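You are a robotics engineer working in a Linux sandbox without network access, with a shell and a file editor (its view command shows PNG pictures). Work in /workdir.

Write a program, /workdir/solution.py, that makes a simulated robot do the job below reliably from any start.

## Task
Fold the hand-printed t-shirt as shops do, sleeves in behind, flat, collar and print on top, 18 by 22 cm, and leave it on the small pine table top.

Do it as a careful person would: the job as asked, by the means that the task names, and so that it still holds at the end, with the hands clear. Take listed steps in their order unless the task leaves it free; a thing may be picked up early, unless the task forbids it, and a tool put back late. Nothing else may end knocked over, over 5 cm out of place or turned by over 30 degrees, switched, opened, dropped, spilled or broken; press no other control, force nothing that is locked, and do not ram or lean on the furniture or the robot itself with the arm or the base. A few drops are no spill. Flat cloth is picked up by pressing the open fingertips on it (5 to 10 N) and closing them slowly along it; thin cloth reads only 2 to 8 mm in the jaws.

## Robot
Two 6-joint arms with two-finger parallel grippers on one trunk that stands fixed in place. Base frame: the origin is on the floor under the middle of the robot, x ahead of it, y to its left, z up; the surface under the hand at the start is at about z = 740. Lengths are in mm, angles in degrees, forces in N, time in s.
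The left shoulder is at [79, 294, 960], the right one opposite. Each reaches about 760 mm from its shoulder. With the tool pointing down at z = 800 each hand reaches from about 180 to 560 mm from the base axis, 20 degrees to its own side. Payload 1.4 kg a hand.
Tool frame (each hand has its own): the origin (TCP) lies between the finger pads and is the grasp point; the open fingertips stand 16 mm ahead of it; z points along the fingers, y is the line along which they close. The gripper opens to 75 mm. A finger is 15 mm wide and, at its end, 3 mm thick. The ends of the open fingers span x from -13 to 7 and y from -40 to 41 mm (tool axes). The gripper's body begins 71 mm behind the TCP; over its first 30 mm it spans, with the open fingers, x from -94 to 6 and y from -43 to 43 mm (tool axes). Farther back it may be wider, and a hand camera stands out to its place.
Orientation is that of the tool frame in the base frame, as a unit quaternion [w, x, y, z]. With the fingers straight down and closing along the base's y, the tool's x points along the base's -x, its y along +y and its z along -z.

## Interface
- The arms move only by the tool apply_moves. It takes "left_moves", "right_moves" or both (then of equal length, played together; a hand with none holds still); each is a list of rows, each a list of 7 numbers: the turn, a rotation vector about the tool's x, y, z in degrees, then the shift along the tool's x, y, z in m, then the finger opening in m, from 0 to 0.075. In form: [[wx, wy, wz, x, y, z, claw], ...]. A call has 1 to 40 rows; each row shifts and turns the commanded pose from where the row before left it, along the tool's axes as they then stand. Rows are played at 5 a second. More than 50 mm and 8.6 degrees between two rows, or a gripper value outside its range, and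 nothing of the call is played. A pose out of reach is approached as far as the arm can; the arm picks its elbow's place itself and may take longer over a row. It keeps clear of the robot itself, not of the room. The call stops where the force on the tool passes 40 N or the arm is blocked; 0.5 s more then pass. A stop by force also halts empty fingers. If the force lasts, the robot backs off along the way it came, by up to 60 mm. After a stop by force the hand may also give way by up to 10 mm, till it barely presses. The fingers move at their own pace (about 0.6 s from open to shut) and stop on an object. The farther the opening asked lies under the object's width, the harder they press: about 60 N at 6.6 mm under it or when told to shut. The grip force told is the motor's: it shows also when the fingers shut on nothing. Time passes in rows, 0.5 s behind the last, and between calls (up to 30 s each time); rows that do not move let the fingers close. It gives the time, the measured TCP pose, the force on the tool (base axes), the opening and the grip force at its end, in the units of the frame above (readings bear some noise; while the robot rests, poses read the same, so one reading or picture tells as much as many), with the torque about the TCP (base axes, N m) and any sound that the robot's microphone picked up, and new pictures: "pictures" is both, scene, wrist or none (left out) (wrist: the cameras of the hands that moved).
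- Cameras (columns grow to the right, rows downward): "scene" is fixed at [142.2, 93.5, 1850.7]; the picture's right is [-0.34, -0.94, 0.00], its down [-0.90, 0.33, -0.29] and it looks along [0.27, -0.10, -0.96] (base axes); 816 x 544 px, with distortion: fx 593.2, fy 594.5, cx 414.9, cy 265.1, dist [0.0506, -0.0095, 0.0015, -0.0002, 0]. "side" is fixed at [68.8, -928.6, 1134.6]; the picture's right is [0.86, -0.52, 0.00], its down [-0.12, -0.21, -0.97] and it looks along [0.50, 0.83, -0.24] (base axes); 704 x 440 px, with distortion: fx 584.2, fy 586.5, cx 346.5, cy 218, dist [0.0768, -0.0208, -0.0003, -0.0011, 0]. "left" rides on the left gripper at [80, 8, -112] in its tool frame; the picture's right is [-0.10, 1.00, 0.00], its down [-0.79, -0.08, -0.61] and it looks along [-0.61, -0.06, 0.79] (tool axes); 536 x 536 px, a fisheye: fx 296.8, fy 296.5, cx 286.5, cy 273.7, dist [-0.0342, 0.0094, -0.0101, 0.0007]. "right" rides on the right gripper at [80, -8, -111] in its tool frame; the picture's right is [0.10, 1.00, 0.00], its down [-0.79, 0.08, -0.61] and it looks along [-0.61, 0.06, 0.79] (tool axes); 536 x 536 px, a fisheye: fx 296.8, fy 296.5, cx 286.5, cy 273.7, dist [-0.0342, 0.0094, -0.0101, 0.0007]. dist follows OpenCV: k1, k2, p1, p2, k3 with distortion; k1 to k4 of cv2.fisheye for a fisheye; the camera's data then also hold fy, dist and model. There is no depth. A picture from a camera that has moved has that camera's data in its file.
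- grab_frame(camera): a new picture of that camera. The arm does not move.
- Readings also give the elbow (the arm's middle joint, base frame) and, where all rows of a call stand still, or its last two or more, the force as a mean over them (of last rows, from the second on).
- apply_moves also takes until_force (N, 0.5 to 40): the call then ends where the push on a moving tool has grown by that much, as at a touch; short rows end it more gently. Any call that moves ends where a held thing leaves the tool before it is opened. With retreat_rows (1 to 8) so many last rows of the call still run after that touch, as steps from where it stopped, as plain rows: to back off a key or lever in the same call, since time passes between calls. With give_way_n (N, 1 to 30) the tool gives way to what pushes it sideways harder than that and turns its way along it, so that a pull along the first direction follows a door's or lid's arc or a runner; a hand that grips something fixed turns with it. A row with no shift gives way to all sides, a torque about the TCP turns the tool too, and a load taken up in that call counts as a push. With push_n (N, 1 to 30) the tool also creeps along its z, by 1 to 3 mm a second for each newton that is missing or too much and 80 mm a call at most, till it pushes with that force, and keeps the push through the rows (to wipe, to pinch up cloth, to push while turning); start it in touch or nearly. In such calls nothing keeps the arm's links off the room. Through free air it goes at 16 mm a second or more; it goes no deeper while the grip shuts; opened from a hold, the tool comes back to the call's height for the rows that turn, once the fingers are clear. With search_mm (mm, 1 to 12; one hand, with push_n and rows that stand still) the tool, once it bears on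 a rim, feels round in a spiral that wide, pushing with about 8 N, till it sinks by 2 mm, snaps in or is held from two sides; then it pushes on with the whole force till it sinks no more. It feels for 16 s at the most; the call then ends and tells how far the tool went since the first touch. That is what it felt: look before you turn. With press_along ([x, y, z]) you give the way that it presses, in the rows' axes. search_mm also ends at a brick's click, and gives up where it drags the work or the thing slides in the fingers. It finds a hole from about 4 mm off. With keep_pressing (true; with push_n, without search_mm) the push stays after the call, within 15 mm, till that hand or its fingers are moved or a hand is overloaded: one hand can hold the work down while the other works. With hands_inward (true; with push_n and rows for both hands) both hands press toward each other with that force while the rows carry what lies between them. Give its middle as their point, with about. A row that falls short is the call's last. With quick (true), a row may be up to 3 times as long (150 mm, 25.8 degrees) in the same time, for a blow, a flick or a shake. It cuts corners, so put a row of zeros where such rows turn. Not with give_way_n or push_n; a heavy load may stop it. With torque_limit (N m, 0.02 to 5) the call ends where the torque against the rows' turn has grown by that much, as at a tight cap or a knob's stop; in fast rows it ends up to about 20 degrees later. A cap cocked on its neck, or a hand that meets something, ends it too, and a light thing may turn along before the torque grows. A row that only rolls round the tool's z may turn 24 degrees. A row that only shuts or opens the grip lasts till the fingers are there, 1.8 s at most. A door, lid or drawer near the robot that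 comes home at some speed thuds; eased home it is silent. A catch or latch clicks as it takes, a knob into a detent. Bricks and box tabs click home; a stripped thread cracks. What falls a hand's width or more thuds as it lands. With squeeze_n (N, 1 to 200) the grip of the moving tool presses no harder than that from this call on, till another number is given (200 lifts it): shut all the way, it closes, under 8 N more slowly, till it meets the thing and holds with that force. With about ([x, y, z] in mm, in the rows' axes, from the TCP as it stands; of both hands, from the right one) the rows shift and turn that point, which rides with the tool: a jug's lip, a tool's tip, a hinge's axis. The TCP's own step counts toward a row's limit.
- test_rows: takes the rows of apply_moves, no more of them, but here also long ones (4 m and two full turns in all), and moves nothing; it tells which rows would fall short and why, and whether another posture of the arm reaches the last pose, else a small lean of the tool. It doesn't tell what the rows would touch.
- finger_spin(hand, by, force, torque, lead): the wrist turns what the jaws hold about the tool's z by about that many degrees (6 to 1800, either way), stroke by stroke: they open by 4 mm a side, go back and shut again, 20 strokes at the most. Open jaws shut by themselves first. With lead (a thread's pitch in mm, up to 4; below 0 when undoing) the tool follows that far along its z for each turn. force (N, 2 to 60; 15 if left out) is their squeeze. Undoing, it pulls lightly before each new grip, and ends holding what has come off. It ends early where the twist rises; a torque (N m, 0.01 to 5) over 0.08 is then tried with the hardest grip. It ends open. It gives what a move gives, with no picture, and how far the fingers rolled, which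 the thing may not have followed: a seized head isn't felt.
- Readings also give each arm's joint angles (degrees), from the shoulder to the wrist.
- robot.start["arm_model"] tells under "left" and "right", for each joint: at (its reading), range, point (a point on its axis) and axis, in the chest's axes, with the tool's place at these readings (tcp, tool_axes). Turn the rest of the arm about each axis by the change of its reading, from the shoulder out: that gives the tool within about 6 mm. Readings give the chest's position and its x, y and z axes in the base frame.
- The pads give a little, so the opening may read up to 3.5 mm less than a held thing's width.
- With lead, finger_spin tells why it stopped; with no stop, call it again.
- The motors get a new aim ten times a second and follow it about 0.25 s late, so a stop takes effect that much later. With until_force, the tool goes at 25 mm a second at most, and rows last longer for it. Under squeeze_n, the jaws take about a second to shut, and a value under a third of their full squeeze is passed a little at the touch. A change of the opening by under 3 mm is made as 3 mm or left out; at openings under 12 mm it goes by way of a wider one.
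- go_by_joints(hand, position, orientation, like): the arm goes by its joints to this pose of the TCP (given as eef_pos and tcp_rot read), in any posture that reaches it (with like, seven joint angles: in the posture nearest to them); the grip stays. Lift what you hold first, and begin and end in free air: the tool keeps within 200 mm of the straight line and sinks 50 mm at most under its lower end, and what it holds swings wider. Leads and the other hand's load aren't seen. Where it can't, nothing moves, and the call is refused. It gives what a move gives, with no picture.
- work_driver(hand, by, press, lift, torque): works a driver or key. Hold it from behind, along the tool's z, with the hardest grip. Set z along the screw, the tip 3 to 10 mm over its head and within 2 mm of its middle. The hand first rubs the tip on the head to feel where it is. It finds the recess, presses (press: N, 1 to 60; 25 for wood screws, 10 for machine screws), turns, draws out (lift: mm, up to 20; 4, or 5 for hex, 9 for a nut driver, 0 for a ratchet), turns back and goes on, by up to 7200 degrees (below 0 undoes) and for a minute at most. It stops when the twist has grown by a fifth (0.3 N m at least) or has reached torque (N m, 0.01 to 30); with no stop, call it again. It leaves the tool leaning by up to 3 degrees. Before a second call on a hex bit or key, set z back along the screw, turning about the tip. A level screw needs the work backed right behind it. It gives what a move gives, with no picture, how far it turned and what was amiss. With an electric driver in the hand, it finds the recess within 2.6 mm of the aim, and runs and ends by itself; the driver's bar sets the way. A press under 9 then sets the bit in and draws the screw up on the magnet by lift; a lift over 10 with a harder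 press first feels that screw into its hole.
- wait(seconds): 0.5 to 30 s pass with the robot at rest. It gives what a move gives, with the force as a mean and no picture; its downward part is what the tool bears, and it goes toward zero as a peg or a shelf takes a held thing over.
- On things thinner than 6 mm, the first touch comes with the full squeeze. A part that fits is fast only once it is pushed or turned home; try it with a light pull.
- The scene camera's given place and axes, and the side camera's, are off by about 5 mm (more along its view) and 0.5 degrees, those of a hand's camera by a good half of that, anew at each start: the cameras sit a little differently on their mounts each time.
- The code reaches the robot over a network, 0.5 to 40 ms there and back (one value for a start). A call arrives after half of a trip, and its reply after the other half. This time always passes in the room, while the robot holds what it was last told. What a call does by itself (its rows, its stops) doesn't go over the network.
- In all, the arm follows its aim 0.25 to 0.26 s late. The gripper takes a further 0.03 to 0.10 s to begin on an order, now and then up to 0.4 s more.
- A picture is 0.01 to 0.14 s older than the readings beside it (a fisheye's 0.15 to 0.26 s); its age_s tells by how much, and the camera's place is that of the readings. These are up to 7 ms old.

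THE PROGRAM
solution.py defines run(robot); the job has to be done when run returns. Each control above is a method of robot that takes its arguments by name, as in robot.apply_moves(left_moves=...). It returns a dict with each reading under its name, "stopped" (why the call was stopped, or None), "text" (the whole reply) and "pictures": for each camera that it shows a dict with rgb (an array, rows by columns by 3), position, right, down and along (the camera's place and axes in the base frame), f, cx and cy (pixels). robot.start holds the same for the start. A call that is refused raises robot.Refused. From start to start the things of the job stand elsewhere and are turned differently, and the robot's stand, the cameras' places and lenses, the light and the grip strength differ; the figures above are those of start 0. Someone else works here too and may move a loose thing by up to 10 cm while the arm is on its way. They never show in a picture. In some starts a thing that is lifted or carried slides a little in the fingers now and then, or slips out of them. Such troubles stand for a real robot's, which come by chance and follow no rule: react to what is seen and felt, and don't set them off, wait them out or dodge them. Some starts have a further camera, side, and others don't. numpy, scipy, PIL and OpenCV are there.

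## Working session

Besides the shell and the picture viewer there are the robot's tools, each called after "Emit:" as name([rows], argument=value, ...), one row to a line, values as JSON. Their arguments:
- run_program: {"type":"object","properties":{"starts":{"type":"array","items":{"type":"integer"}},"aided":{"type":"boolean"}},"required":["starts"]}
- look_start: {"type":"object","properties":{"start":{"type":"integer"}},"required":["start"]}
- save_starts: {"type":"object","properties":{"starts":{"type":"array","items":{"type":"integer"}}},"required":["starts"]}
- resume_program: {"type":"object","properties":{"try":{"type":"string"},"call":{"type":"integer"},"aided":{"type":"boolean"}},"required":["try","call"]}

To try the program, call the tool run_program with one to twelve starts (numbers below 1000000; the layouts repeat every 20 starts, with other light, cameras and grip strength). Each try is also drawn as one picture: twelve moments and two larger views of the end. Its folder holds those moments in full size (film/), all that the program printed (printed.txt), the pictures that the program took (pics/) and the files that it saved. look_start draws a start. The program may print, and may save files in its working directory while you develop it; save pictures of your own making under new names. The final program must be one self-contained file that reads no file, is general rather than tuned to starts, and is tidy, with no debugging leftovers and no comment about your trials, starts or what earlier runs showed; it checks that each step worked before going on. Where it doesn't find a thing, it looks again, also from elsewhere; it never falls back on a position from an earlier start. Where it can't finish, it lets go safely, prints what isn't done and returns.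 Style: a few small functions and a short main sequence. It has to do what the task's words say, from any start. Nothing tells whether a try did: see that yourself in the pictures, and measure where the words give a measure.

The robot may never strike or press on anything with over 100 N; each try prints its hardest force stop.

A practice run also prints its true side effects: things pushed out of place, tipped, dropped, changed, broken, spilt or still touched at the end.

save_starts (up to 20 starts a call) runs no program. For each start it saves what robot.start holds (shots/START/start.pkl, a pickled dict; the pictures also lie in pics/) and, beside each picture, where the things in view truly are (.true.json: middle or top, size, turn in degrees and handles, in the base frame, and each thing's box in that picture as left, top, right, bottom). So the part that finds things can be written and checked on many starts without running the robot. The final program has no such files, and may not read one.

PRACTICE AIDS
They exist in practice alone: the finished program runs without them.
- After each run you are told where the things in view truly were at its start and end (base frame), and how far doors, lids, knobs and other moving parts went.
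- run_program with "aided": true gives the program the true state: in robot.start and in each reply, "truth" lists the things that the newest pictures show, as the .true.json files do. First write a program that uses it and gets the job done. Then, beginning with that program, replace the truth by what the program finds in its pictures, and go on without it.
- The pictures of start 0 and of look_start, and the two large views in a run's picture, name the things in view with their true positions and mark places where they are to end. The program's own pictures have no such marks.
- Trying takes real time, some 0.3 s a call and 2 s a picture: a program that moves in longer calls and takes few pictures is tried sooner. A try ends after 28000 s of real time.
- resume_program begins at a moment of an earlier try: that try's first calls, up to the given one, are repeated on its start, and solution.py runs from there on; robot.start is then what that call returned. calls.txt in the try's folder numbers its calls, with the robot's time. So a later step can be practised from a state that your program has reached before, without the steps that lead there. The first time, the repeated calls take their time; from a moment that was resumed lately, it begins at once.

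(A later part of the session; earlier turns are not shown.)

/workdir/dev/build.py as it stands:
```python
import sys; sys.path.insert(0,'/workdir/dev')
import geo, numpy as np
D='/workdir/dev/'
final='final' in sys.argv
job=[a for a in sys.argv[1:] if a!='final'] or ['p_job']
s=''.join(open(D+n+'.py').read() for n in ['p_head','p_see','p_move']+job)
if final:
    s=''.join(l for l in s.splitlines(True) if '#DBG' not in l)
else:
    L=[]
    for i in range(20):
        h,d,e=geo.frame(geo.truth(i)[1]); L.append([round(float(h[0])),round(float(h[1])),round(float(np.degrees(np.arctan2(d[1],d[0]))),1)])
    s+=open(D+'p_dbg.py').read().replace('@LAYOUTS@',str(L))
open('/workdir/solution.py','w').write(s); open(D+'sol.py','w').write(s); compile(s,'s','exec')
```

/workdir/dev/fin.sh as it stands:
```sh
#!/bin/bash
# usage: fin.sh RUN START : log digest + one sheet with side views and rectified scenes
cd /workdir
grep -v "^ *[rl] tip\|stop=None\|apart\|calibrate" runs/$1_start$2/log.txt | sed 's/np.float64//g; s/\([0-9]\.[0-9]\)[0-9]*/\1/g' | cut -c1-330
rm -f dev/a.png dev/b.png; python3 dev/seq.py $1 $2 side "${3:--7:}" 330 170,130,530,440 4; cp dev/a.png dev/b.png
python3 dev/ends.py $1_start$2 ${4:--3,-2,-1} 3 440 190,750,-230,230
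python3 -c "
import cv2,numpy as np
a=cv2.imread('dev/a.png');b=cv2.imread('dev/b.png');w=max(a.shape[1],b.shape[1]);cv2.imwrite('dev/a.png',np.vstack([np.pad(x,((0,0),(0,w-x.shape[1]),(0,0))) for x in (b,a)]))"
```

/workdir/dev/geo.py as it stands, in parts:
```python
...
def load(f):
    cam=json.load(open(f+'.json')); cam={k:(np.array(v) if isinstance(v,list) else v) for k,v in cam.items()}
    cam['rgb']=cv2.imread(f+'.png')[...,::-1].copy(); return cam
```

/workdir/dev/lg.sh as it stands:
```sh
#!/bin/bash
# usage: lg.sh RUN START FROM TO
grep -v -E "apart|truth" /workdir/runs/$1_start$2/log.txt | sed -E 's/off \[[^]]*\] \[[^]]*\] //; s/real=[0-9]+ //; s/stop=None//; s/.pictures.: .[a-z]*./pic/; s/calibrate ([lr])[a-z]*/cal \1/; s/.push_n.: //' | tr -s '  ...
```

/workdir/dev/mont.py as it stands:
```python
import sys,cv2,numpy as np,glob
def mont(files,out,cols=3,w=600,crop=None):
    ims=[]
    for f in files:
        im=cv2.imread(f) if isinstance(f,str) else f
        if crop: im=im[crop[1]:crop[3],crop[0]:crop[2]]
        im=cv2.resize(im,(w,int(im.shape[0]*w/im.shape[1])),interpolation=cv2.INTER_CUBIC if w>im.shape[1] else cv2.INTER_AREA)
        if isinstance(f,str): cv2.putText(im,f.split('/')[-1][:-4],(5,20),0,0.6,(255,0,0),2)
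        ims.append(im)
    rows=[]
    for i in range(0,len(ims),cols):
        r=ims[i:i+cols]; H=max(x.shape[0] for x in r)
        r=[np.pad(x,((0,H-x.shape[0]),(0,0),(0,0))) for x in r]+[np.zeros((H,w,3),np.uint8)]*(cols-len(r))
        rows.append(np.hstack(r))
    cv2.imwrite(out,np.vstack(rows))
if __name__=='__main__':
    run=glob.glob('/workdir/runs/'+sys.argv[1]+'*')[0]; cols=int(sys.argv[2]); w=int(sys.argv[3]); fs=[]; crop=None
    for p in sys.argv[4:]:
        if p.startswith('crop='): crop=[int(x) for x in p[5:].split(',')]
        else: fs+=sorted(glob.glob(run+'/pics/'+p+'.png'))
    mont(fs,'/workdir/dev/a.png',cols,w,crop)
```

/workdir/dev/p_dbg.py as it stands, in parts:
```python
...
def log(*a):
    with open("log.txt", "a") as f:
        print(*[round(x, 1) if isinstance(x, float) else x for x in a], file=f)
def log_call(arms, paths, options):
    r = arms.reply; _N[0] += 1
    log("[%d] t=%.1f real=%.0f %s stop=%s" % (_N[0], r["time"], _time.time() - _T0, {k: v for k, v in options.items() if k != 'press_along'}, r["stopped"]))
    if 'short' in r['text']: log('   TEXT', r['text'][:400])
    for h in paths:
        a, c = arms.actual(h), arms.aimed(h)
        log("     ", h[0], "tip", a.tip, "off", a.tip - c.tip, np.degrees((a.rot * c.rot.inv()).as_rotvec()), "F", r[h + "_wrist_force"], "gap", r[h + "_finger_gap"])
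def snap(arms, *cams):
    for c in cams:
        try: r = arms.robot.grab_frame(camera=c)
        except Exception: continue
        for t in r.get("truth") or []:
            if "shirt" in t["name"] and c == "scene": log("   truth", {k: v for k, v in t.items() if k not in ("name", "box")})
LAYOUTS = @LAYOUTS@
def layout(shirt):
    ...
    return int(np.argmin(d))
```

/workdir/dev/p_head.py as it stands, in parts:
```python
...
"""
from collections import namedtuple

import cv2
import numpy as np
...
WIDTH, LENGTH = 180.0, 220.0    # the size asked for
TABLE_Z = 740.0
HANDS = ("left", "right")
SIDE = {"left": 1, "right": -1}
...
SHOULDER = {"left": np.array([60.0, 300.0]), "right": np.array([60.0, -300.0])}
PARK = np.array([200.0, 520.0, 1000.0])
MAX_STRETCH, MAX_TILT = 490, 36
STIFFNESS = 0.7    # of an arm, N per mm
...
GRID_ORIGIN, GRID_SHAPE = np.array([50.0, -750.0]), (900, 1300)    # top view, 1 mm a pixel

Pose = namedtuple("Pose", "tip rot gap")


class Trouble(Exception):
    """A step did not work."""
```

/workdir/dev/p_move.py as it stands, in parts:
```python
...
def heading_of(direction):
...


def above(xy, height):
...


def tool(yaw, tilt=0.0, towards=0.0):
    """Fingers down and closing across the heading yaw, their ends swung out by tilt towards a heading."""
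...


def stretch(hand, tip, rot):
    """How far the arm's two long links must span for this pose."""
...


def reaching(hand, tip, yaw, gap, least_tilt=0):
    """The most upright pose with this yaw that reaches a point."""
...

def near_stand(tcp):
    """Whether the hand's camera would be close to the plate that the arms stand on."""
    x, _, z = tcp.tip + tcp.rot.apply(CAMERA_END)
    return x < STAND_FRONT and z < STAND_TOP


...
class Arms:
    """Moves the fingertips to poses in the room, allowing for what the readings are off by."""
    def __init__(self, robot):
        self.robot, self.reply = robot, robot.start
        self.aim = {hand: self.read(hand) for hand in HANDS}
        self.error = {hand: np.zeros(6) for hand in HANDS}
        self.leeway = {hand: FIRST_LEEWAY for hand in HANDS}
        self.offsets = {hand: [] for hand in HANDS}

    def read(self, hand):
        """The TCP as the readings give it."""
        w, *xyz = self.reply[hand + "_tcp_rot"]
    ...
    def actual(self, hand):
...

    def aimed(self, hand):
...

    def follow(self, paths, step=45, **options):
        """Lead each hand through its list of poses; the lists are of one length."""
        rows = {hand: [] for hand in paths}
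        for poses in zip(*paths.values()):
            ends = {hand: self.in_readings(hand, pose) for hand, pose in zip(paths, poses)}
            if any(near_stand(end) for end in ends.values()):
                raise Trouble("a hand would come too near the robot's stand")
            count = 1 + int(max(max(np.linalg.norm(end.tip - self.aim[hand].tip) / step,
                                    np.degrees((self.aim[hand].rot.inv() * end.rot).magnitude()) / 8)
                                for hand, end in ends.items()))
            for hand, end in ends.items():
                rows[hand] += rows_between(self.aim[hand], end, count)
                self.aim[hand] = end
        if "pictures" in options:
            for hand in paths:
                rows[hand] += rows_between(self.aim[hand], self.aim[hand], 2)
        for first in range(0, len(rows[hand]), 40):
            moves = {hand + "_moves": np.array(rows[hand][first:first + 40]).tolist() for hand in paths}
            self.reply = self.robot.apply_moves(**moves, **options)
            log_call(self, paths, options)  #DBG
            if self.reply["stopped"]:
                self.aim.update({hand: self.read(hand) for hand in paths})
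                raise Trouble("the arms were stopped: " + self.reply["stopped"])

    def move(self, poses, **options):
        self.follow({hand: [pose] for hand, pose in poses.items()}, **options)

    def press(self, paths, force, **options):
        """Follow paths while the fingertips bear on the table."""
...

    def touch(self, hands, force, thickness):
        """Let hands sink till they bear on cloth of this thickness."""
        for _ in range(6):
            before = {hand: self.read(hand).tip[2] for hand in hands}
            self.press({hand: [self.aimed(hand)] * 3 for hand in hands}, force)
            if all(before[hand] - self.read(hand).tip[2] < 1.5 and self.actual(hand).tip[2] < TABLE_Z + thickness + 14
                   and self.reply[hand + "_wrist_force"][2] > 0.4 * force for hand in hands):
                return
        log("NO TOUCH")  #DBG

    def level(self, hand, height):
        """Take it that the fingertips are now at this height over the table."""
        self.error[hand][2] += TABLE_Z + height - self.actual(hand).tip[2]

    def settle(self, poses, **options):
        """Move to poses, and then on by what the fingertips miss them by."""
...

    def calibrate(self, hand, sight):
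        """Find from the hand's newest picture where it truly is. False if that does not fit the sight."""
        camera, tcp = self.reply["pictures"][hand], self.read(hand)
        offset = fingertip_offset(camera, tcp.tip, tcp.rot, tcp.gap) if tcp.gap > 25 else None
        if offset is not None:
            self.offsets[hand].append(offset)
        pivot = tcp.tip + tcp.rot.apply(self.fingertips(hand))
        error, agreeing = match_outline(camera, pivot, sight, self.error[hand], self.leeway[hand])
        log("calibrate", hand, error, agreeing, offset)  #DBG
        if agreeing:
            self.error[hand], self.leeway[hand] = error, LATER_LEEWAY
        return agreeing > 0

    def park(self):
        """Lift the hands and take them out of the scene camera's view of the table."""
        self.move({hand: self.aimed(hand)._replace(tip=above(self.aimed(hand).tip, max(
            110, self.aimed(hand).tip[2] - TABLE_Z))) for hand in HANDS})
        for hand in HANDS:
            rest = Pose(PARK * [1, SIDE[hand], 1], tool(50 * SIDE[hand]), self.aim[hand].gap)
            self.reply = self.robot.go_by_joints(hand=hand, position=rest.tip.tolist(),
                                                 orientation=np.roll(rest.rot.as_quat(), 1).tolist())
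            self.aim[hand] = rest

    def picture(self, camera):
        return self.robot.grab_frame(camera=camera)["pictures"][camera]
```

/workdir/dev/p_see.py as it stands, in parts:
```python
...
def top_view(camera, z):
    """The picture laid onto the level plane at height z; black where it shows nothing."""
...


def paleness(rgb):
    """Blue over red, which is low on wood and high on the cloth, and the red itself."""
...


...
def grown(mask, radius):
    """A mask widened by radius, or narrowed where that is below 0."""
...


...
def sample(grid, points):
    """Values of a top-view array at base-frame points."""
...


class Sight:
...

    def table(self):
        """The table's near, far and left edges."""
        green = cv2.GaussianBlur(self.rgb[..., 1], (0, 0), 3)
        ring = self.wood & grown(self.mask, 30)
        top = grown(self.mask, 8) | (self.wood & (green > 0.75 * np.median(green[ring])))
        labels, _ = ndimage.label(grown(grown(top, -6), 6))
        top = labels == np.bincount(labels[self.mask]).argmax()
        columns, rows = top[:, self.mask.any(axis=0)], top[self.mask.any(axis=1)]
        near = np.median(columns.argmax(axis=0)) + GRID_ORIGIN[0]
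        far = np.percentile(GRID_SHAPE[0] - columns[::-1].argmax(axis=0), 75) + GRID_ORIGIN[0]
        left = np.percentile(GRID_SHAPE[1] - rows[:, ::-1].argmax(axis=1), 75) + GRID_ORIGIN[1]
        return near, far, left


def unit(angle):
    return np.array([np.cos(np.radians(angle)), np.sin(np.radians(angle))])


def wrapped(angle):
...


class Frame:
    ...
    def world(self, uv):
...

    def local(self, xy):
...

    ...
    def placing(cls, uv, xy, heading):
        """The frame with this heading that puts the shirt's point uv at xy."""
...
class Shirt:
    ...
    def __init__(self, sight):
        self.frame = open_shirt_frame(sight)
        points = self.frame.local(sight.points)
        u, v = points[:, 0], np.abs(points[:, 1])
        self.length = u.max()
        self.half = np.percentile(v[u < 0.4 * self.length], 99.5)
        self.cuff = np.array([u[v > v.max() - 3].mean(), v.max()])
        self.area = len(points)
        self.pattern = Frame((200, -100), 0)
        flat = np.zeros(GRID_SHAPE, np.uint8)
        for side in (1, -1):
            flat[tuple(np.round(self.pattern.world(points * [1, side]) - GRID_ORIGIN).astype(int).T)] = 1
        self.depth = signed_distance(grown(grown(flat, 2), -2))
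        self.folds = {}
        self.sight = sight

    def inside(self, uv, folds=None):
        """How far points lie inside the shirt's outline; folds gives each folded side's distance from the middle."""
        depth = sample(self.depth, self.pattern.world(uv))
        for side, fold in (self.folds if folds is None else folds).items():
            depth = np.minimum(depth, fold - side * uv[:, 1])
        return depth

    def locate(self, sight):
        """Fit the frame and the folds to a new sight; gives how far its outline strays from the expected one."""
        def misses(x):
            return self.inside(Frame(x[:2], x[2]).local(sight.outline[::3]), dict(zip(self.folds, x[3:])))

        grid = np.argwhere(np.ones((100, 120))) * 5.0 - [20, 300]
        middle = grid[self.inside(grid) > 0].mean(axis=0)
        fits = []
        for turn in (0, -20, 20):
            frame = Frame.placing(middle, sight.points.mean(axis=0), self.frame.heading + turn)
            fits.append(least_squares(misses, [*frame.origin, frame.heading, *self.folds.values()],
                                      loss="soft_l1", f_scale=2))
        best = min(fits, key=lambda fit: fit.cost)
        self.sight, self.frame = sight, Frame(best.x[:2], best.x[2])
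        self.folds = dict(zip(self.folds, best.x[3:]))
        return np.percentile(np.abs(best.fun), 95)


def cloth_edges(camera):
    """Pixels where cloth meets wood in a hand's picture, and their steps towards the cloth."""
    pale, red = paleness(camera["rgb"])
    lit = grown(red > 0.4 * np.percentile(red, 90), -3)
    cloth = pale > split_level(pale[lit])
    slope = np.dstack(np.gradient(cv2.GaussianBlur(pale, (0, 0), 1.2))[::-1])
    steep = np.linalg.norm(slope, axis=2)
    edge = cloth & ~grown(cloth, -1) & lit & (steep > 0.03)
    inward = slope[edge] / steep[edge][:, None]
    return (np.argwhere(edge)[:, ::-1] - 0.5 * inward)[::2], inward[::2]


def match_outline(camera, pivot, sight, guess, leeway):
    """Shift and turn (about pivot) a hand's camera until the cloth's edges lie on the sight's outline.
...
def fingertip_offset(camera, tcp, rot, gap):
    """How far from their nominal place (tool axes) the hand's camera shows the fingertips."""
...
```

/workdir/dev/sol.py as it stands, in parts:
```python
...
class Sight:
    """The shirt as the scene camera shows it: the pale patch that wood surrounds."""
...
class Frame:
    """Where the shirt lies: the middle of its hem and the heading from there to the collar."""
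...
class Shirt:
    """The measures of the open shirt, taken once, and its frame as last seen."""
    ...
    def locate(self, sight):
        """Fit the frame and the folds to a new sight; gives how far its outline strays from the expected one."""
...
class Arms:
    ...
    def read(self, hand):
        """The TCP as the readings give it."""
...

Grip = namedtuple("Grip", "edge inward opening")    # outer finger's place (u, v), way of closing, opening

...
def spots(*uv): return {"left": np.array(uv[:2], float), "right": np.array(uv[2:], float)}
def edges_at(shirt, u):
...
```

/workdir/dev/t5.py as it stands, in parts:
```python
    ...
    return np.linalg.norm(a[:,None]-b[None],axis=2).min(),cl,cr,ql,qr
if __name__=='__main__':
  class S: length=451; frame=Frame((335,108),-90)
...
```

Emit:
resume_program(try="009_start3", call=73, aided=true)

```text
start 3: the program ran to its end; ended at 161 s after 43 calls; force stops 0; side effects: none; picture: runs/013_start3/film.png
truly, at the start (base frame, mm): small pine table top top [470.0, -39.0, 740.0], turned -90.0 degrees; hand-printed t-shirt middle [440.0, -80.0, 742.0], its own corners (two of the hem, then the upper outer ends) [[228.0, -271.0, 742.0], [192.0, 60.0, 742.0], [526.0, 183.0, 743.0], [582.0, -318.0, 743.0]], the middle of its top edge [642.0, -58.0, 742.0], 100% lying open
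truly, at the end (base frame, mm): small pine table top top [470.0, -39.0, 740.0], turned -90.0 degrees; hand-printed t-shirt middle [436.0, -23.0, 753.0], its own corners (two of the hem, then the upper outer ends) [[542.0, 31.0, 757.0], [541.0, -50.0, 757.0], [477.0, 26.0, 752.0], [443.0, -49.0, 753.0]], the middle of its top edge [536.0, -9.0, 747.0], 27% lying open; red boat layer middle [295.0, -549.0, 791.0], turned -90.0 degrees; green dune layer middle [339.0, -549.0, 791.0], turned -90.0 degrees; yellow sky layer middle [379.0, -549.0, 791.0], turned -90.0 degrees; blue wave layer middle [421.0, -549.0, 791.0], turned -90.0 degrees; layer stand middle [400.0, -549.0, 751.0], turned -90.0 degrees; white window layer middle [461.0, -549.0, 791.0], turned -90.0 degrees; purple cliff layer middle [505.0, -549.0, 791.0], turned -90.0 degrees; tunnel card plinth middle [375.0, -739.0, 750.0], turned -90.0 degrees
```

```bash
cd /workdir; dev/fin.sh 013 3; dev/lg.sh 013 3 17 30 130
```

```text
stray 7.6 [341.  110.7] -91.2 {-1: (86.3), 1: (97.2)}
slide {'left': array([110.,  62.]), 'right': array([395., -58.])} [705.   0.] -180
   TEXT time: 126.5
left_eef_pos: [603.3, -62.1, 776.8]
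left_tcp_rot: [0.3, 0.6, 0.6, 0.0]
left_wrist_force: [-1.9, 2.1, -0.3]
left_moment: [-0.0, -0.0, 0.0]
left_finger_gap: 0.0
left_grip_force: 43.0
left_joint angles: [36.6, 73.6, 0.0, 42.8, 23.5, 90.1, -49.0]
left_elbow: [279.0, 136.9, 1035.0]
right_eef_pos: [311.8, 49.0, 767.6]
right_tcp_rot: [0.2, -0.3, 0.9, 0.1]
right_wrist_force:
   TEXT time: 127.3
left_eef_pos: [597.4, -58.1, 783.4]
left_tcp_rot: [0.3, 0.6, 0.6, 0.0]
left_wrist_force: [3.5, -1.5, -1.4]
left_moment: [0.0, -0.0, 0.0]
left_finger_gap: 0.0
left_grip_force: 42.9
left_joint angles: [36.6, 72.9, 0.0, 41.4, 27.8, 90.0, -49.0]
left_elbow: [279.0, 136.9, 1037.0]
right_eef_pos: [312.4, 50.2, 774.0]
right_tcp_rot: [0.2, -0.3, 0.9, 0.1]
right_wrist_force: [
look [693.3  34.4] -175.1 {-1: 64.4, 1: 119.9} stray 11.8
edges {-1: (-62.0), 1: (102.5)} {-1: (-73.9), 1: (120.8)}
   miss left [ 0.  -0.9  4.8]
   miss right [-2.4  1.6  5. ]
   GAPS [3.5, 3.8] moved [13, 15]
hem [166.  31.] [530.5 -10.5] aside 10.7
   truth {'centre': [436.0, -23.0, 753.0], 'corners': [[339.0, 62.0, 751.0], [346.0, -116.0, 747.0], [546.0, -111.0, 743.0], [540.0, 80.0, 753.0]], 'top_z': 782.0, 'own_corners': [[542.0, 31.0, 757.0], [541.0, -50.0, 757.0], [477.0, 26.0, 752.0], [443.0, -49.0, 753.0]], 'lies_open': 0.2, 'neck': [536.0, -9.0, 747.0]}
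17 t=139.6 {8}   l tip [289.3 50.5 744.1] F [-0.6, -0.4, 0.2] gap 40.0  r tip [301.1 -88.5 744.1] F [-0.6, -0.5, 3.7] gap 40.0
18 t=140.8 {8}   l tip [291.4 48.2 741.4] F [-1.3, 1.0, 5.4] gap 40.0  r tip [302.3 -87.9 743.3] F [-2.1, -1.9, 7.1] gap 40.0
19 t=141.8 {8}   l tip [292.2 47.4 741.1] F [-1.5, 1.5, 6.9] gap 40.0  r tip [302.3 -87.9 743.2] F [-2.0, -1.5, 9.9] gap 40.0
20 t=143.0 {8, pic}   l tip [292.6 47. 741. ] F [-1.9, 1.7, 9.0] gap 40.0  r tip [302.3 -87.9 743.2] F [-2.0, -1.4, 9.9] gap 40.0 
21 t=145.0 {8, pic}   l tip [303.2 45.2 743.8] F [-1.9, 1.2, 8.9] gap 3.5  r tip [315.9 -81.2 743.4] F [-1.4, -1.5, 7.8] gap 3.8  
22 t=147.6 {pic}   l tip [270.2 51.6 961.8] F [0.1, 0.2, -1.1] gap 3.5  r tip [281.9 -92.2 963.1] F [-0.4, 0.4, -0.4] gap 3.5 hem 
23 t=149.6 {pic}   l tip [304.2 42.5 910.5] F [-1.0, -0.2, 0.9] gap 3.5  r tip [ 316. -100. 912.3] F [-0.8, 0.2, -0.4] gap 3.5
24 t=151.7 {pic}   l tip [380.6 49. 887.7] F [-0.9, 1.4, -1.0] gap 3.5  r tip [393.4 -93.3 888.7] F [-1.6, -0.2, 0.3] gap 3.5
25 t=154.3 {pic}   l tip [440.6 56.1 807.5] F [-2.0, 0.6, -0.1] gap 3.5  r tip [452.3 -88.1 809.4] F [-1.5, -0.5, -0.9] gap 3.5
26 t=155.9 {pic}   l tip [441.1 55.8 807.8] F [-1.5, 0.1, 0.4] gap 65.6  r tip [453.2 -87.7 809.2] F [-1.6, -0.8, 0.4] gap 64.6
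27 t=157.0 {pic}   l tip [439.2 57.3 839.1] F [-2.6, 0.8, -1.5] gap 65.6  r tip [449.2 -90. 839.5] F [-0.6, 0.4, -2.6] gap 64.6
28 t=157.8 {}   l tip [440.2 56.3 841.3] F [0.2, 0.2, -0.6] gap 65.6  r tip [449.2 -90. 839.6] F [0.2, -0.1, -2.0] gap 64.6 
```

View /workdir/dev/a.png

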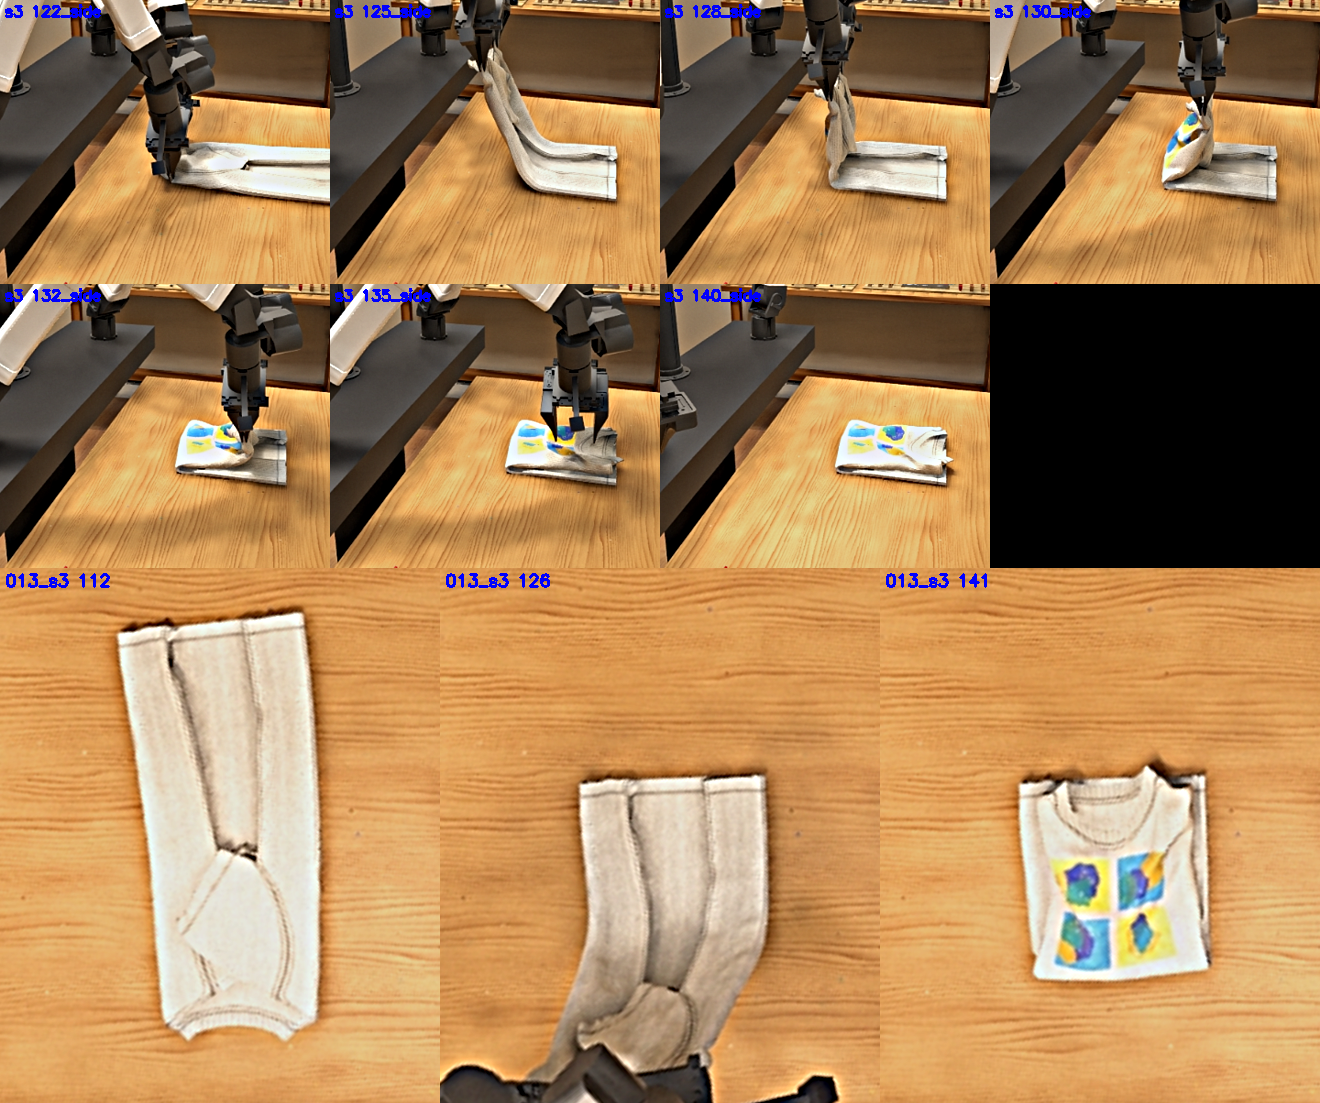

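```bash
cd /workdir; cat > dev/t6.py <<'E'
import sys,glob; sys.path.insert(0,'/workdir/dev')
import geo, numpy as np, sol
from sol import *
from multiprocessing import Pool
def one(s):
    fs=sorted(glob.glob(f'/workdir/runs/009_start{s}/pics/*_scene.png')); out=[]
    shirt=None; k=0
    L=[fs[1],fs[2],fs[4],fs[5],fs[7]]
    for k,f in enumerate(L):
        try: S=Sight(geo.load(f[:-4]),743)
        except Exception as e: out.append('x'); continue
        if k==0: shirt=Shirt(S); continue
        if k==1: shirt.frame=Frame((0,0),-70)
        if k==2: shirt.folds[-1]=90
        if k==3: shirt.frame=Frame((0,0),-90)
        if k==4: shirt.folds[1]=90
        shirt.locate(S)
        E=[edges_at(shirt,u) for u in (15,120,220,320,400)]
        if k in (2,3): out.append(' '.join('%3.0f'%-e[-1] for e in E))
        if k==4: out.append('W '+' '.join('%3.0f'%(e[1]-e[-1]) for e in E))
    return s,out
if __name__=='__main__':
    for s,o in Pool(4).map(one,[1,3,4,5,6,7,10]): print(s,' | '.join(o))
E
ls runs/009_start3/pics/*scene.png | tr '\n' ' '; python3 dev/t6.py;  python3 dev/ends.py 009 5,7 6 260 190,520,-370,150; grep -A12 TEXT runs/013_start3/log.txt | tail -5; python3 - <<'E'
import re
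print(open('/workdir/runs/013_start3/calls.txt').read()[-100:])
E
```

```text
runs/009_start3/pics/000_scene.png runs/009_start3/pics/004_scene.png runs/009_start3/pics/024_scene.png runs/009_start3/pics/034_scene.png runs/009_start3/pics/047_scene.png runs/009_start3/pics/064_scene.png runs/009_start3/pics/075_scene.png runs/009_start3/pics/088_scene.png 1  77  80  78  80  87 |  82  81  79  81  89 | W 208 201 190 188 187
3  92  91  85  81  79 |  94  91  87  83  82 | W 192 188 183 174 168
4  90  90  87  87  88 |  94  89  85  87  89 | W 193 189 185 182 179
5  81  85  84  83  79 |  83  84  82  82  81 | W 176 188 190 187 177
6  82  83  80  78  74 |  85  85  83  81  79 | W 173 181 180 180 174
7  76  79  83  82  79 |  82  83  85  84  83 | W 175 180 183 179 173
10  88  84  79  80  79 |  92  87  81  81  82 | W 185 195 191 190 184
left_elbow: [279.0, 136.9, 1037.0]
right_eef_pos: [312.4, 50.2, 774.0]
right_tcp_rot: [0.229, -0.312, 0.914, 0.122]
right_wrist_force: [
      l tip [597.8 -58.9 769.5] off [ -6.    4.5 -80.5] [1.1 1.4 0.7] F [3.5, -1.5, -1.4] gap 0.0
ves
113 159.4 s go_by_joints
114 161.1 s go_by_joints
115 161.1 s grab_frame
116 161.1 s grab_frame
```

```bash
cd /workdir; python3 - <<'E'
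s=open('dev/p_see.py').read()
# one shared fold distance
s=s.replace('''        self.folds = {}
        self.sight = sight

    def inside(self, uv, folds=None):
        """How far points lie inside the shirt's outline; folds gives each folded side's distance from the middle."""
        depth = sample(self.depth, self.pattern.world(uv))
        for side, fold in (self.folds if folds is None else folds).items():
            depth = np.minimum(depth, fold - side * uv[:, 1])
        return depth
''','''        self.sight, self.folded_sides = sight, []

    def inside(self, uv, crease):
        """How far points lie inside the outline, with the folded sides creased that far from the middle."""
        depth = sample(self.depth, self.pattern.world(uv))
        for side in self.folded_sides:
            depth = np.minimum(depth, crease - side * uv[:, 1])
        return depth
''')
a=s.index("    def locate("); b=s.index("def cloth_edges")
s=s[:a]+'''    def locate(self, sight):
        """Fit the frame to a new sight; gives how far its outline strays from the expected one."""
        def misses(x):
            return self.inside(Frame(x[:2], x[2]).local(sight.outline[::3]), x[3])

        grid = np.argwhere(np.ones((100, 120))) * 5.0 - [20, 300]
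        middle = grid[self.inside(grid, WIDTH / 2) > 0].mean(axis=0)
        guesses = [Frame.placing(middle, sight.points.mean(axis=0), self.frame.heading + turn) for turn in (0, -25, 25)]
        best = min((least_squares(misses, [*guess.origin, guess.heading, WIDTH / 2], loss="soft_l1", f_scale=2)
                    for guess in guesses), key=lambda fit: fit.cost)
        self.sight, self.frame = sight, Frame(best.x[:2], best.x[2])
        return np.percentile(np.abs(best.fun), 95)

    def edge(self, u, side):
        """How far from the middle the cloth reaches to one side, at this distance from the hem."""
        points = self.frame.local(self.sight.points)
        return np.percentile(side * points[np.abs(points[:, 0] - u) < 8, 1], 99.5)

    def dragged_hem(self, camera):
        """The (u, v) of the hem's middle after the folded strip was dragged towards its collar."""
        uv = np.moveaxis(np.mgrid[-10:330, -200:200], 0, -1)
        pale = sample(paleness(top_view(camera, self.sight.z))[0], self.frame.world(uv.reshape(-1, 2)))
        cloth = grown(grown(pale.reshape(uv.shape[:2]) > self.sight.level, -6), 6)
        wide = np.nonzero(cloth[:-50].sum(axis=1) > WIDTH / 2)[0]
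        if len(wide) == 0:
            raise Trouble("the hem is not in view")
        band = slice(wide[0] + 15, wide[0] + 45)
        return np.array([uv[wide[0], 0, 0], np.median(uv[band, :, 1][cloth[band]])])


'''+s[b:]
s=s.replace("        self.area = len(points)\n","")
a=s.index("    def table(self)"); b=s.index("def unit(")
s=s[:a]+'''    def table_front(self):
        """The x of the table's near edge."""
        green = cv2.GaussianBlur(self.rgb[..., 1], (0, 0), 3)
        ring = self.wood & grown(self.mask, 30)
        top = grown(self.mask, 8) | (self.wood & (green > 0.75 * np.median(green[ring])))
        labels, _ = ndimage.label(grown(grown(top, -6), 6))
        top = labels == np.bincount(labels[self.mask]).argmax()
        return np.median(top[:, self.mask.any(axis=0)].argmax(axis=0)) + GRID_ORIGIN[0]

    def outdated_by(self, camera):
        """Whether a newer picture shows wood where the cloth was."""
        pale, red = paleness(top_view(camera, self.z))
        band = (self.depth > 7) & (self.depth < 14)
        bare = band & (pale < self.level) & (red > 0.6 * np.median(red[self.wood]))
        log("bare", round(100 * bare.sum() / band.sum(), 1))  #DBG
        return bare.sum() > 0.08 * band.sum()

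    def packet(self):
        """The short and the long side of the patch's bounding rectangle, and the area of print on it."""
        sides = cv2.minAreaRect(self.points.astype(np.float32))[1]
        pale, _ = paleness(self.rgb)
        blue = pale > 1.3 * np.median(pale[self.mask])
        return *sorted(sides), int((blue & self.mask).sum())


'''+s[b:]
open('dev/p_see.py','w').write(s)

s=open('dev/p_head.py').read()
s=s.replace('''    """A step did not work."""
''','''    """The job cannot go on."""


class Mishap(Trouble):
    """A step went wrong, but may be tried again."""


class Slip(Mishap):
    """The cloth has left a hand."""
''')
s=s.replace('Pose = namedtuple("Pose", "tip rot gap")','''Pose = namedtuple("Pose", "tip rot gap")
Grip = namedtuple("Grip", "outer inward opening")    # the outer finger's (u, v), the way it closes, and how far''')
s=s.replace("MAX_STRETCH, MAX_TILT","LOOKOUT = np.array([300.0, 120.0, 1040.0])\nMAX_STRETCH, MAX_TILT")
open('dev/p_head.py','w').write(s)

s=open('dev/p_move.py').read()
a=s.index('            if self.reply["stopped"]:'); b=s.index("    def move(self")
s=s[:a]+'''            stopped = self.reply["stopped"]
            if stopped or "short" in self.reply["text"]:
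                self.aim.update({hand: self.read(hand)._replace(gap=self.aim[hand].gap) for hand in paths})
            if stopped:
                raise (Slip if "left the tool" in stopped else Mishap)(stopped)

'''+s[b:]
a=s.index("    def touch(self"); b=s.index("    def level(self")
s=s[:a]+'''    def touch(self, force):
        """Let both hands sink till they bear on the cloth."""
        for _ in range(8):
            before = {hand: self.read(hand).tip[2] for hand in HANDS}
            self.press({hand: [self.aimed(hand)] * 3 for hand in HANDS}, force)
            if all(before[hand] - self.read(hand).tip[2] < 1.5 and self.actual(hand).tip[2] < TABLE_Z + 18
                   and self.reply[hand + "_wrist_force"][2] > 0.4 * force for hand in HANDS):
                return
        raise Mishap("the hands did not come to bear on the table")

'''+s[b:]
a=s.index("    def park(self"); b=s.index("    def picture(self")
s=s[:a]+'''    def rise(self, height, gap=None):
        """Lift both hands straight up to at least this height over the table."""
        poses = {}
        for hand in HANDS:
            aim, tip = self.aimed(hand), self.actual(hand).tip
            pose = Pose(above(tip, max(height, tip[2] - TABLE_Z)), aim.rot, aim.gap if gap is None else gap)
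            poses[hand] = within_reach(hand, pose)
        self.move(poses, step=25)

    def park(self):
        """Take the hands out of the scene camera's view of the table, the nearer one first."""
        self.rise(115)
        waiting = sorted(HANDS, key=lambda hand: self.read(hand).tip[0])
        for hand in waiting * 2:
            rest = Pose(PARK * [1, SIDE[hand], 1], tool(50 * SIDE[hand]), self.aim[hand].gap)
            if hand in waiting:
                try:
                    self.reply = self.robot.go_by_joints(hand=hand, position=rest.tip.tolist(),
                                                         orientation=np.roll(rest.rot.as_quat(), 1).tolist())
                except self.robot.Refused:
                    log("park refused", hand)  #DBG
                    continue
                self.aim[hand] = rest
                waiting.remove(hand)
        if waiting:
            raise Trouble("the hands cannot be taken aside")

'''+s[b:]
s=s.replace('''def near_stand(''','''def within_reach(hand, pose):
    """A pose, drawn towards the shoulder as far as the arm's reach demands."""
    back = np.r_[-unit(heading_of(pose.tip[:2] - SHOULDER[hand])), 0]
    return pose._replace(tip=pose.tip + back * max(0, stretch(hand, pose.tip, pose.rot) - MAX_STRETCH))


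def near_stand(''')
s=s.replace('''        """Find from the hand's newest picture where it truly is. False if that does not fit the sight."""''','''        """Find from the hand's newest picture where it truly is."""''').replace("        return agreeing > 0\n","")
s=s.replace('''def within_reach(''','''def pinching(hand, xy, yaw):
    """The most upright turn of the tool that reaches a place and keeps both fingertips at one height."""
    for tilt in sorted(range(-MAX_TILT, MAX_TILT + 1), key=abs):
        if stretch(hand, above(xy, 0), tool(yaw, tilt, yaw)) < MAX_STRETCH:
            return tool(yaw, tilt, yaw)
    raise Mishap("the cloth is out of reach")


def within_reach(''')
open('dev/p_move.py','w').write(s)
E
cat > dev/p_job.py <<'E'


# ---------------------------------------------------------------- handling the cloth

def see(arms):
    """Find the shirt with the hands aside; failing that, look again, also from above with each hand."""
    for camera in ("scene", "scene", *HANDS):
        arms.park()
        if camera in HANDS:
            arms.move({camera: Pose(LOOKOUT * [1, SIDE[camera], 1], tool(0, 15), 75)}, pictures="none")
        try:
            return Sight(arms.picture(camera), TABLE_Z + 3)
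        except Trouble:
            print(f"The {camera} camera does not show the shirt.")
    raise Trouble("the shirt was not found")


def look(arms, shirt):
    """See where the shirt lies now, and check that it has the outline it should have."""
    stray = shirt.locate(see(arms))
    log_look(shirt, stray)  #DBG
    if stray > 22:
        raise Trouble("the shirt does not lie flat in the shape it should have")


def set_down(arms, shirt, pose_at, hover, force):
    """Bring both hands down on the cloth, checking their aim on the way. pose_at(hand, height) gives the way."""
    arms.move({hand: pose_at(hand, 100) for hand in HANDS})
    arms.move({hand: pose_at(hand, hover) for hand in HANDS}, step=25, pictures="wrist")
    if shirt.sight.outdated_by(arms.picture("scene")):
        raise Mishap("the shirt has been moved")
    for hand in HANDS:
        arms.calibrate(hand, shirt.sight)
    poses = {hand: pose_at(hand, 3) for hand in HANDS}
    arms.move({hand: pose._replace(tip=pose.tip + arms.lag(hand)) for hand, pose in poses.items()}, step=25)
    arms.touch(force)


def slide(arms, shirt, place):
    """Press the shut hands on the shirt near its leading edges, and slide it to a place."""
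    start, middle = shirt.frame, np.array([shirt.length / 2, 0])
    turn, shift = wrapped(place.heading - start.heading), place.middle - start.world(middle)

    def spot(hand, share):
        way = start.world(middle) + share * shift + [place.swerve * np.sin(np.pi * share), 0]
        return Frame.placing(middle, way, start.heading + share * turn).world(place.spots[hand])

    def pose(hand, share, height, lead=0.0):
        yaw = turn * (share - 0.5) / 2 - 62 * SIDE[hand]
        return reaching(hand, above(spot(hand, share) + lead, height), yaw, 0, int(place.lean * share ** 2))

    log("slide", place.middle, place.heading)  #DBG
    set_down(arms, shirt, lambda hand, height: pose(hand, 0, height), 80, SLIDE_FORCE)
    off = {hand: arms.actual(hand).tip[:2] - spot(hand, 0) for hand in HANDS}
    travel = max(np.linalg.norm(spot(hand, 1) - spot(hand, 0)) for hand in HANDS)
    shares = np.linspace(0, 1, 3 + int(travel / 14))[1:]
    for part in np.array_split(shares, 1 + len(shares) // 6) + [[1, 1]]:
        arms.press({hand: [pose(hand, share, arms.aimed(hand).tip[2] - TABLE_Z, off[hand] + arms.lag(hand)[:2])
                           for share in part] for hand in HANDS}, SLIDE_FORCE)
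    shirt.frame = Frame.placing(middle, place.middle, place.heading)
    look(arms, shirt)


def pinch(arms, shirt, grips, rots, follow):
    """Pinch up the cloth with both hands; each moves inward by the share follow of half its opening meanwhile."""
    def pose(hand, height):
        grip = grips[hand]
        return Pose(above(shirt.frame.world(grip.outer + grip.inward * grip.opening / 2), height), rots[hand], grip.opening)

    def closing(hand, share):
        aim, grip = arms.aimed(hand), grips[hand]
        shift = np.r_[grip.inward @ shirt.frame.axes, 0] * grip.opening / 2 * follow * share
        return Pose(aim.tip + shift, aim.rot, grip.opening * (1 - share))

    set_down(arms, shirt, pose, 30, PINCH_FORCE)
    arms.press({hand: [arms.aimed(hand)] for hand in HANDS}, PINCH_FORCE, pictures="wrist")
    for hand in HANDS:
        arms.calibrate(hand, shirt.sight)
        log("   miss", hand, arms.actual(hand).tip - pose(hand, 0).tip)  #DBG
        arms.level(hand, 1 + len(shirt.folded_sides) // 2)
    arms.press({hand: [closing(hand, share) for share in (0.3, 0.55, 1, 1, 1, 1)] for hand in HANDS}, PINCH_FORCE)
    log("   GAPS", [arms.read(hand).gap for hand in HANDS]); snap(arms, *HANDS)  #DBG
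    if min(arms.read(hand).gap for hand in HANDS) < 1:
        raise Mishap("a hand did not catch the cloth")


def sweep(arms, strokes, heights, yaws):
    """Stroke with shut fingers from one place to another, low over the cloth, which unrolls a curled edge."""
    def pose(hand, share, rise=0.0):
        start, end = strokes[hand]
        return reaching(hand, above(start + share * (end - start), heights[hand] + rise), yaws[hand], 0)

    arms.rise(65)
    arms.move({hand: pose(hand, 0, 45) for hand in HANDS})
    arms.settle({hand: pose(hand, 0) for hand in HANDS})
    sag = {hand: arms.aimed(hand).tip[2] - arms.actual(hand).tip[2] for hand in HANDS}
    arms.follow({hand: [pose(hand, share, sag[hand] / 2) for share in (1 / 6, 2 / 6, 3 / 6, 4 / 6, 5 / 6, 1, 1, 1)]
                 for hand in HANDS})
    snap(arms, *HANDS)  #DBG
    # Backing off takes the pull off a cuff that a finger may have got into.
    back = {hand: 1 - 20 / np.linalg.norm(end - start) for hand, (start, end) in strokes.items()}
    arms.follow({hand: [pose(hand, back[hand], rise) for rise in (15, 35)] for hand in HANDS})


def fold_side(arms, shirt, side):
    """Lay one side with its sleeve over the back: the left hand takes the hem, the right one the cuff."""
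    frame, mirror = shirt.frame, np.array([1, side])
    up_the_sleeve = -unit(76)
    grips = {"left": Grip([HEM_U, shirt.half - 5] * mirror, [0, -1] * mirror, 30),
             "right": Grip((shirt.cuff + [6, 0] + 14 * up_the_sleeve) * mirror, up_the_sleeve * mirror, 40)}
    reach = {"left": shirt.half, "right": shirt.cuff[1]}
    yaws = {hand: (heading_of(grip.inward @ frame.axes) + 50 * SIDE[hand]) % 180 - 90 - 50 * SIDE[hand]
            for hand, grip in grips.items()}
    pinch(arms, shirt, grips, {hand: pinching(hand, frame.world(grip.outer + grip.inward * grip.opening / 2), yaws[hand])
                               for hand, grip in grips.items()}, 1)
    held = {hand: (grip.outer + grip.inward * grip.opening) * mirror for hand, grip in grips.items()}
    crease = {hand: np.clip(WIDTH - shirt.edge(held[hand][0], -side), 80, 100) if shirt.folded_sides else WIDTH / 2
              for hand in HANDS}
    crease = {hand: crease[hand] + CREASE_ALLOWANCE[len(shirt.folded_sides)][hand] for hand in HANDS}
    pushed = {hand: side * frame.local(arms.actual(hand).tip[:2])[1] - held[hand][1] for hand in HANDS}
    log("   crease", np.array(list(crease.values())), "pushed", np.array(list(pushed.values())))  #DBG

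    def place(hand, v, du=0):
        return frame.world([held[hand][0] + du, side * (v + pushed[hand])])

    def arc(hand, share):
        angle = share * LET_GO_ANGLE[hand]
        radius = held[hand][1] - crease[hand] - SLACK[hand] * max(0, (angle - 90) / 60)
        across, up = unit(angle)
        height = radius * up + (16 * up ** 0.5 if angle < 90 else 8 + 8 * up ** 3)
        return reaching(hand, above(place(hand, crease[hand] + radius * across), height), yaws[hand], 0)

    arms.follow({hand: [arc(hand, share) for share in [*np.linspace(0, 1, 14)[1:], 1, 1]] for hand in HANDS})
    arms.follow({hand: [arms.aimed(hand)._replace(gap=65)] * 3 for hand in HANDS})
    snap(arms, *HANDS)  #DBG
    now = {hand: side * frame.local(arms.actual(hand).tip[:2])[1] - pushed[hand] for hand in HANDS}
    strokes = {hand: (place(hand, now[hand] + RUN_UP[hand], 8), place(hand, 2 * crease[hand] - reach[hand] + 12, 8))
               for hand in HANDS}
    sweep(arms, strokes, {"left": 13, "right": 13 + 7 * len(shirt.folded_sides)}, yaws)
    shirt.folded_sides.append(side)
    look(arms, shirt)


def fold_in_half(arms, shirt):
    """Lift the strip by its shoulders, which draws the hem within reach, and lay the chest over onto the hem."""
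    frame, shoulder = shirt.frame, shirt.length - 30
    across = {hand: -SIDE[hand] * (shirt.edge(shoulder - 20, -SIDE[hand]) - SHOULDER_INSET) for hand in HANDS}
    inward = {hand: frame.heading + 90 * SIDE[hand] for hand in HANDS}
    rots = {hand: tool(inward[hand], 20, inward[hand]) for hand in HANDS}
    pinch(arms, shirt, {hand: Grip(np.array([shoulder, across[hand]]), np.array([-1, 0]), 40) for hand in HANDS}, rots, 0.5)

    def carry(way):
        arms.follow({hand: [Pose(above(frame.world([u, across[hand] - SIDE[hand] * SPREAD + aside]), height), rots[hand], 0)
                            for u, aside, height in way] for hand in HANDS}, step=25)

    taken = np.mean([frame.local(arms.actual(hand).tip[:2])[0] for hand in HANDS])
    top = taken + frame.world([taken, 0])[0] - 275
    carry([(taken + (top - taken) * share ** 2 - 30 * np.sin(np.pi * share), 0, 230 * share)
           for share in [*np.linspace(0, 1, 9)[1:], 1, 1]])
    snap(arms, "side")  #DBG
    hem, aside = shirt.dragged_hem(arms.picture("scene"))
    log("   hem", frame.world([hem, aside]), aside)  #DBG
    aside -= np.mean(list(across.values()))
    crease, radius = hem + LENGTH + FOLD_ALLOWANCE, shoulder - 40 - LENGTH
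    carry([(crease + (radius - (angle - 90) / 6) * unit(angle)[0], aside, 15 + (radius - 7) * unit(angle)[1])
           for angle in [*np.linspace(90, HALF_ANGLE, 8), HALF_ANGLE, HALF_ANGLE]])
    snap(arms, "side")  #DBG
    arms.follow({hand: [arms.aimed(hand)._replace(gap=65)] * 3 for hand in HANDS})


def check_packet(arms):
    """Measure the folded shirt."""
    width, length, blue = see(arms).packet()
    log("PACKET", width, length, blue); snap(arms, "side", "scene")  #DBG
    print(f"The folded shirt measures {width:.0f} by {length:.0f} mm.")
    if blue < 1000:
        raise Trouble("the print is not on top")
    if abs(width - WIDTH) > 25 or abs(length - LENGTH) > 25:
        raise Trouble("the folded shirt is not of the size asked for")


def let_go(arms):
    """Open the hands and lift them off the cloth."""
    arms.rise(6, gap=50)
    arms.rise(115)


def work_at(arms, shirt, place, fold, *args):
    """Bring the shirt to a place and make a fold there, starting over after a mishap."""
    for _ in range(5):
        try:
            off = np.linalg.norm(shirt.frame.world([shirt.length / 2, 0]) - place.middle)
            if off < 45 and abs(wrapped(shirt.frame.heading - place.heading)) < 14:
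                return fold(arms, shirt, *args)
            slide(arms, shirt, place)
        except Mishap as mishap:
            print(f"Trying again: {mishap}.")
            log("MISHAP", mishap); snap(arms, *HANDS)  #DBG
            let_go(arms)
            look(arms, shirt)
    raise Trouble("a fold failed time after time")


def work_places(shirt, front):
    """Where the shirt has to lie for each fold, so that both hands reach; front is the table's near edge."""
    x, y = shirt.frame.world([shirt.length / 2, 0])
    top, half = shirt.length, shirt.half
    return (Place([max(np.clip(x, 470, 490), front + 242), np.clip(y, -130, -50)], -70,
                  {"left": [50, half - 26], "right": [top - 106, 16 - half]}, 0, 0),
            Place([max(330, front + 75), -120], -90, {"left": [25, -55], "right": [top - 56, -55]}, 0, 0),
            Place([max(250, front + 10) + top / 2, 25], -170, {"left": [125, 62], "right": [top - 56, -58]},
                  max(0, front - 235), 28))


def run(robot):
    arms = Arms(robot)
    try:
        sight = see(arms)
        shirt = Shirt(sight)
        vary(shirt)  #DBG
        first, second, last = work_places(shirt, sight.table_front())
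        work_at(arms, shirt, first, fold_side, -1)
        work_at(arms, shirt, second, fold_side, 1)
        work_at(arms, shirt, last, fold_in_half)
        check_packet(arms)
    except (Trouble, robot.Refused) as trouble:
        print(f"Not done: {trouble}.")
        log("TROUBLE", trouble); snap(arms, "side", "scene")  #DBG
        with suppress(Trouble, robot.Refused):
            let_go(arms)
            arms.park()
    except Exception:  #DBG
        import traceback; log("CRASH", traceback.format_exc())  #DBG
E
python3 - <<'E'
s=open('/workdir/dev/p_head.py').read()
s=s.replace("from collections import namedtuple\n","from collections import namedtuple\nfrom contextlib import suppress\n")
s=s.replace('''
Pose = namedtuple''','''
SLIDE_FORCE, PINCH_FORCE = 2, 7.5
HEM_U = 30
CREASE_ALLOWANCE = ({"left": 3, "right": 8}, {"left": -2, "right": -2})
LET_GO_ANGLE = {"left": 140, "right": 160}
SLACK = {"left": 14, "right": 24}
RUN_UP = {"left": 22, "right": 32}
SHOULDER_INSET, SPREAD, FOLD_ALLOWANCE, HALF_ANGLE = 12, 4, 12, 160

Pose = namedtuple''')
s=s.replace('Grip = namedtuple','Place = namedtuple("Place", "middle heading spots swerve lean")\nGrip = namedtuple')
open('/workdir/dev/p_head.py','w').write(s)
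s=open('/workdir/dev/p_move.py').read()
s=s.replace('''    def follow(self''','''    def lag(self, hand):
        """How far, along the table, the fingertips are short of their aim."""
        return (self.aimed(hand).tip - self.actual(hand).tip) * [1, 1, 0]

    def follow(self''')
s=s.replace('''        self.offsets = {hand: [] for hand in HANDS}
''','''        self.offsets = {hand: [] for hand in HANDS}
        for hand in HANDS:
            self.find_fingertips(hand)
''')
s=s.replace('''    def calibrate(self, hand, sight):
        """Find from the hand's newest picture where it truly is."""
        camera, tcp = self.reply["pictures"][hand], self.read(hand)
        offset = fingertip_offset(camera, tcp.tip, tcp.rot, tcp.gap) if tcp.gap > 25 else None
        if offset is not None:
            self.offsets[hand].append(offset)
''','''    def find_fingertips(self, hand):
        tcp = self.read(hand)
        offset = fingertip_offset(self.reply["pictures"][hand], tcp.tip, tcp.rot, tcp.gap) if tcp.gap > 25 else None
        if offset is not None:
            self.offsets[hand].append(offset)

    def calibrate(self, hand, sight):
        """Find from the hand's newest picture where it truly is."""
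        self.find_fingertips(hand)
        camera, tcp = self.reply["pictures"][hand], self.read(hand)
''').replace('error, agreeing, offset)','error, agreeing)')
open('/workdir/dev/p_move.py','w').write(s)
s=open('/workdir/dev/p_dbg.py').read()
s=s.replace("log('   TEXT', r['text'][:400])","log('   TEXT', [l for l in r['text'].splitlines() if 'short' in l])")
s+='''
def log_look(shirt, stray):
    us = (20, 120, 220, 320, 400)
    try: e = [round(shirt.edge(u, -1) + (shirt.edge(u, 1) if 1 in shirt.folded_sides else 0)) for u in us] if shirt.folded_sides else ""
    except Exception: e = "?"
    log("look", shirt.frame.origin, shirt.frame.heading, "stray", stray, e)
def vary(shirt):
    k = layout(shirt); log("layout", k, VARIANTS.get(k)); globals().update(VARIANTS.get(k, {}))
VARIANTS = @VARIANTS@
'''
open('/workdir/dev/p_dbg.py','w').write(s)
s=open('/workdir/dev/build.py').read()
s=s.replace(".replace('@LAYOUTS@',str(L))",".replace('@LAYOUTS@',str(L)).replace('@VARIANTS@',open(D+'variants.txt').read())")
open('/workdir/dev/build.py','w').write(s)
E
echo "{}" > dev/variants.txt; python3 dev/build.py && python3 - <<'E'
import sys,glob; sys.path.insert(0,'/workdir/dev')
import geo, sol, numpy as np
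sol.log=print
# stale-sight test on pictures with arms in view, packet measure, yaw formula
for s in (3,5,7):
    S=sol.Sight(geo.load(sorted(glob.glob(f'/workdir/runs/009_start{s}/pics/*_scene.png'))[4][:-4]),743)
    fs=sorted(glob.glob(f'/workdir/runs/009_start{s}/pics/*_scene.png'))
    S.outdated_by(geo.load(fs[4][:-4])); S.outdated_by(geo.load(fs[5][:-4]))
    S=sol.Sight(geo.load(fs[7][:-4]),743); S.outdated_by(geo.load(fs[6][:-4]))
print(sol.Sight(geo.load('/workdir/runs/013_start3/pics/141_scene'),743).packet())
for inw in (20,-160,0,180,6,-166):
    print([ ((inw+50*S_)%180-90-50*S_, (-50*S_)+(inw+90+50*S_+90)%180-90) for S_ in (1,-1)])
E
```

```text
bare 0.0
bare 58.4
bare 0.0
bare 0.0
bare 62.2
bare 5.9
bare 0.0
bare 64.9
bare 22.3
(198.9217529296875, 222.14830017089844, 5453)
[(-70, -70), (110, 110)]
[(-70, -70), (110, 110)]
[(-90, -90), (90, 90)]
[(-90, -90), (90, 90)]
[(-84, -84), (96, 96)]
[(-76, -76), (104, 104)]
```

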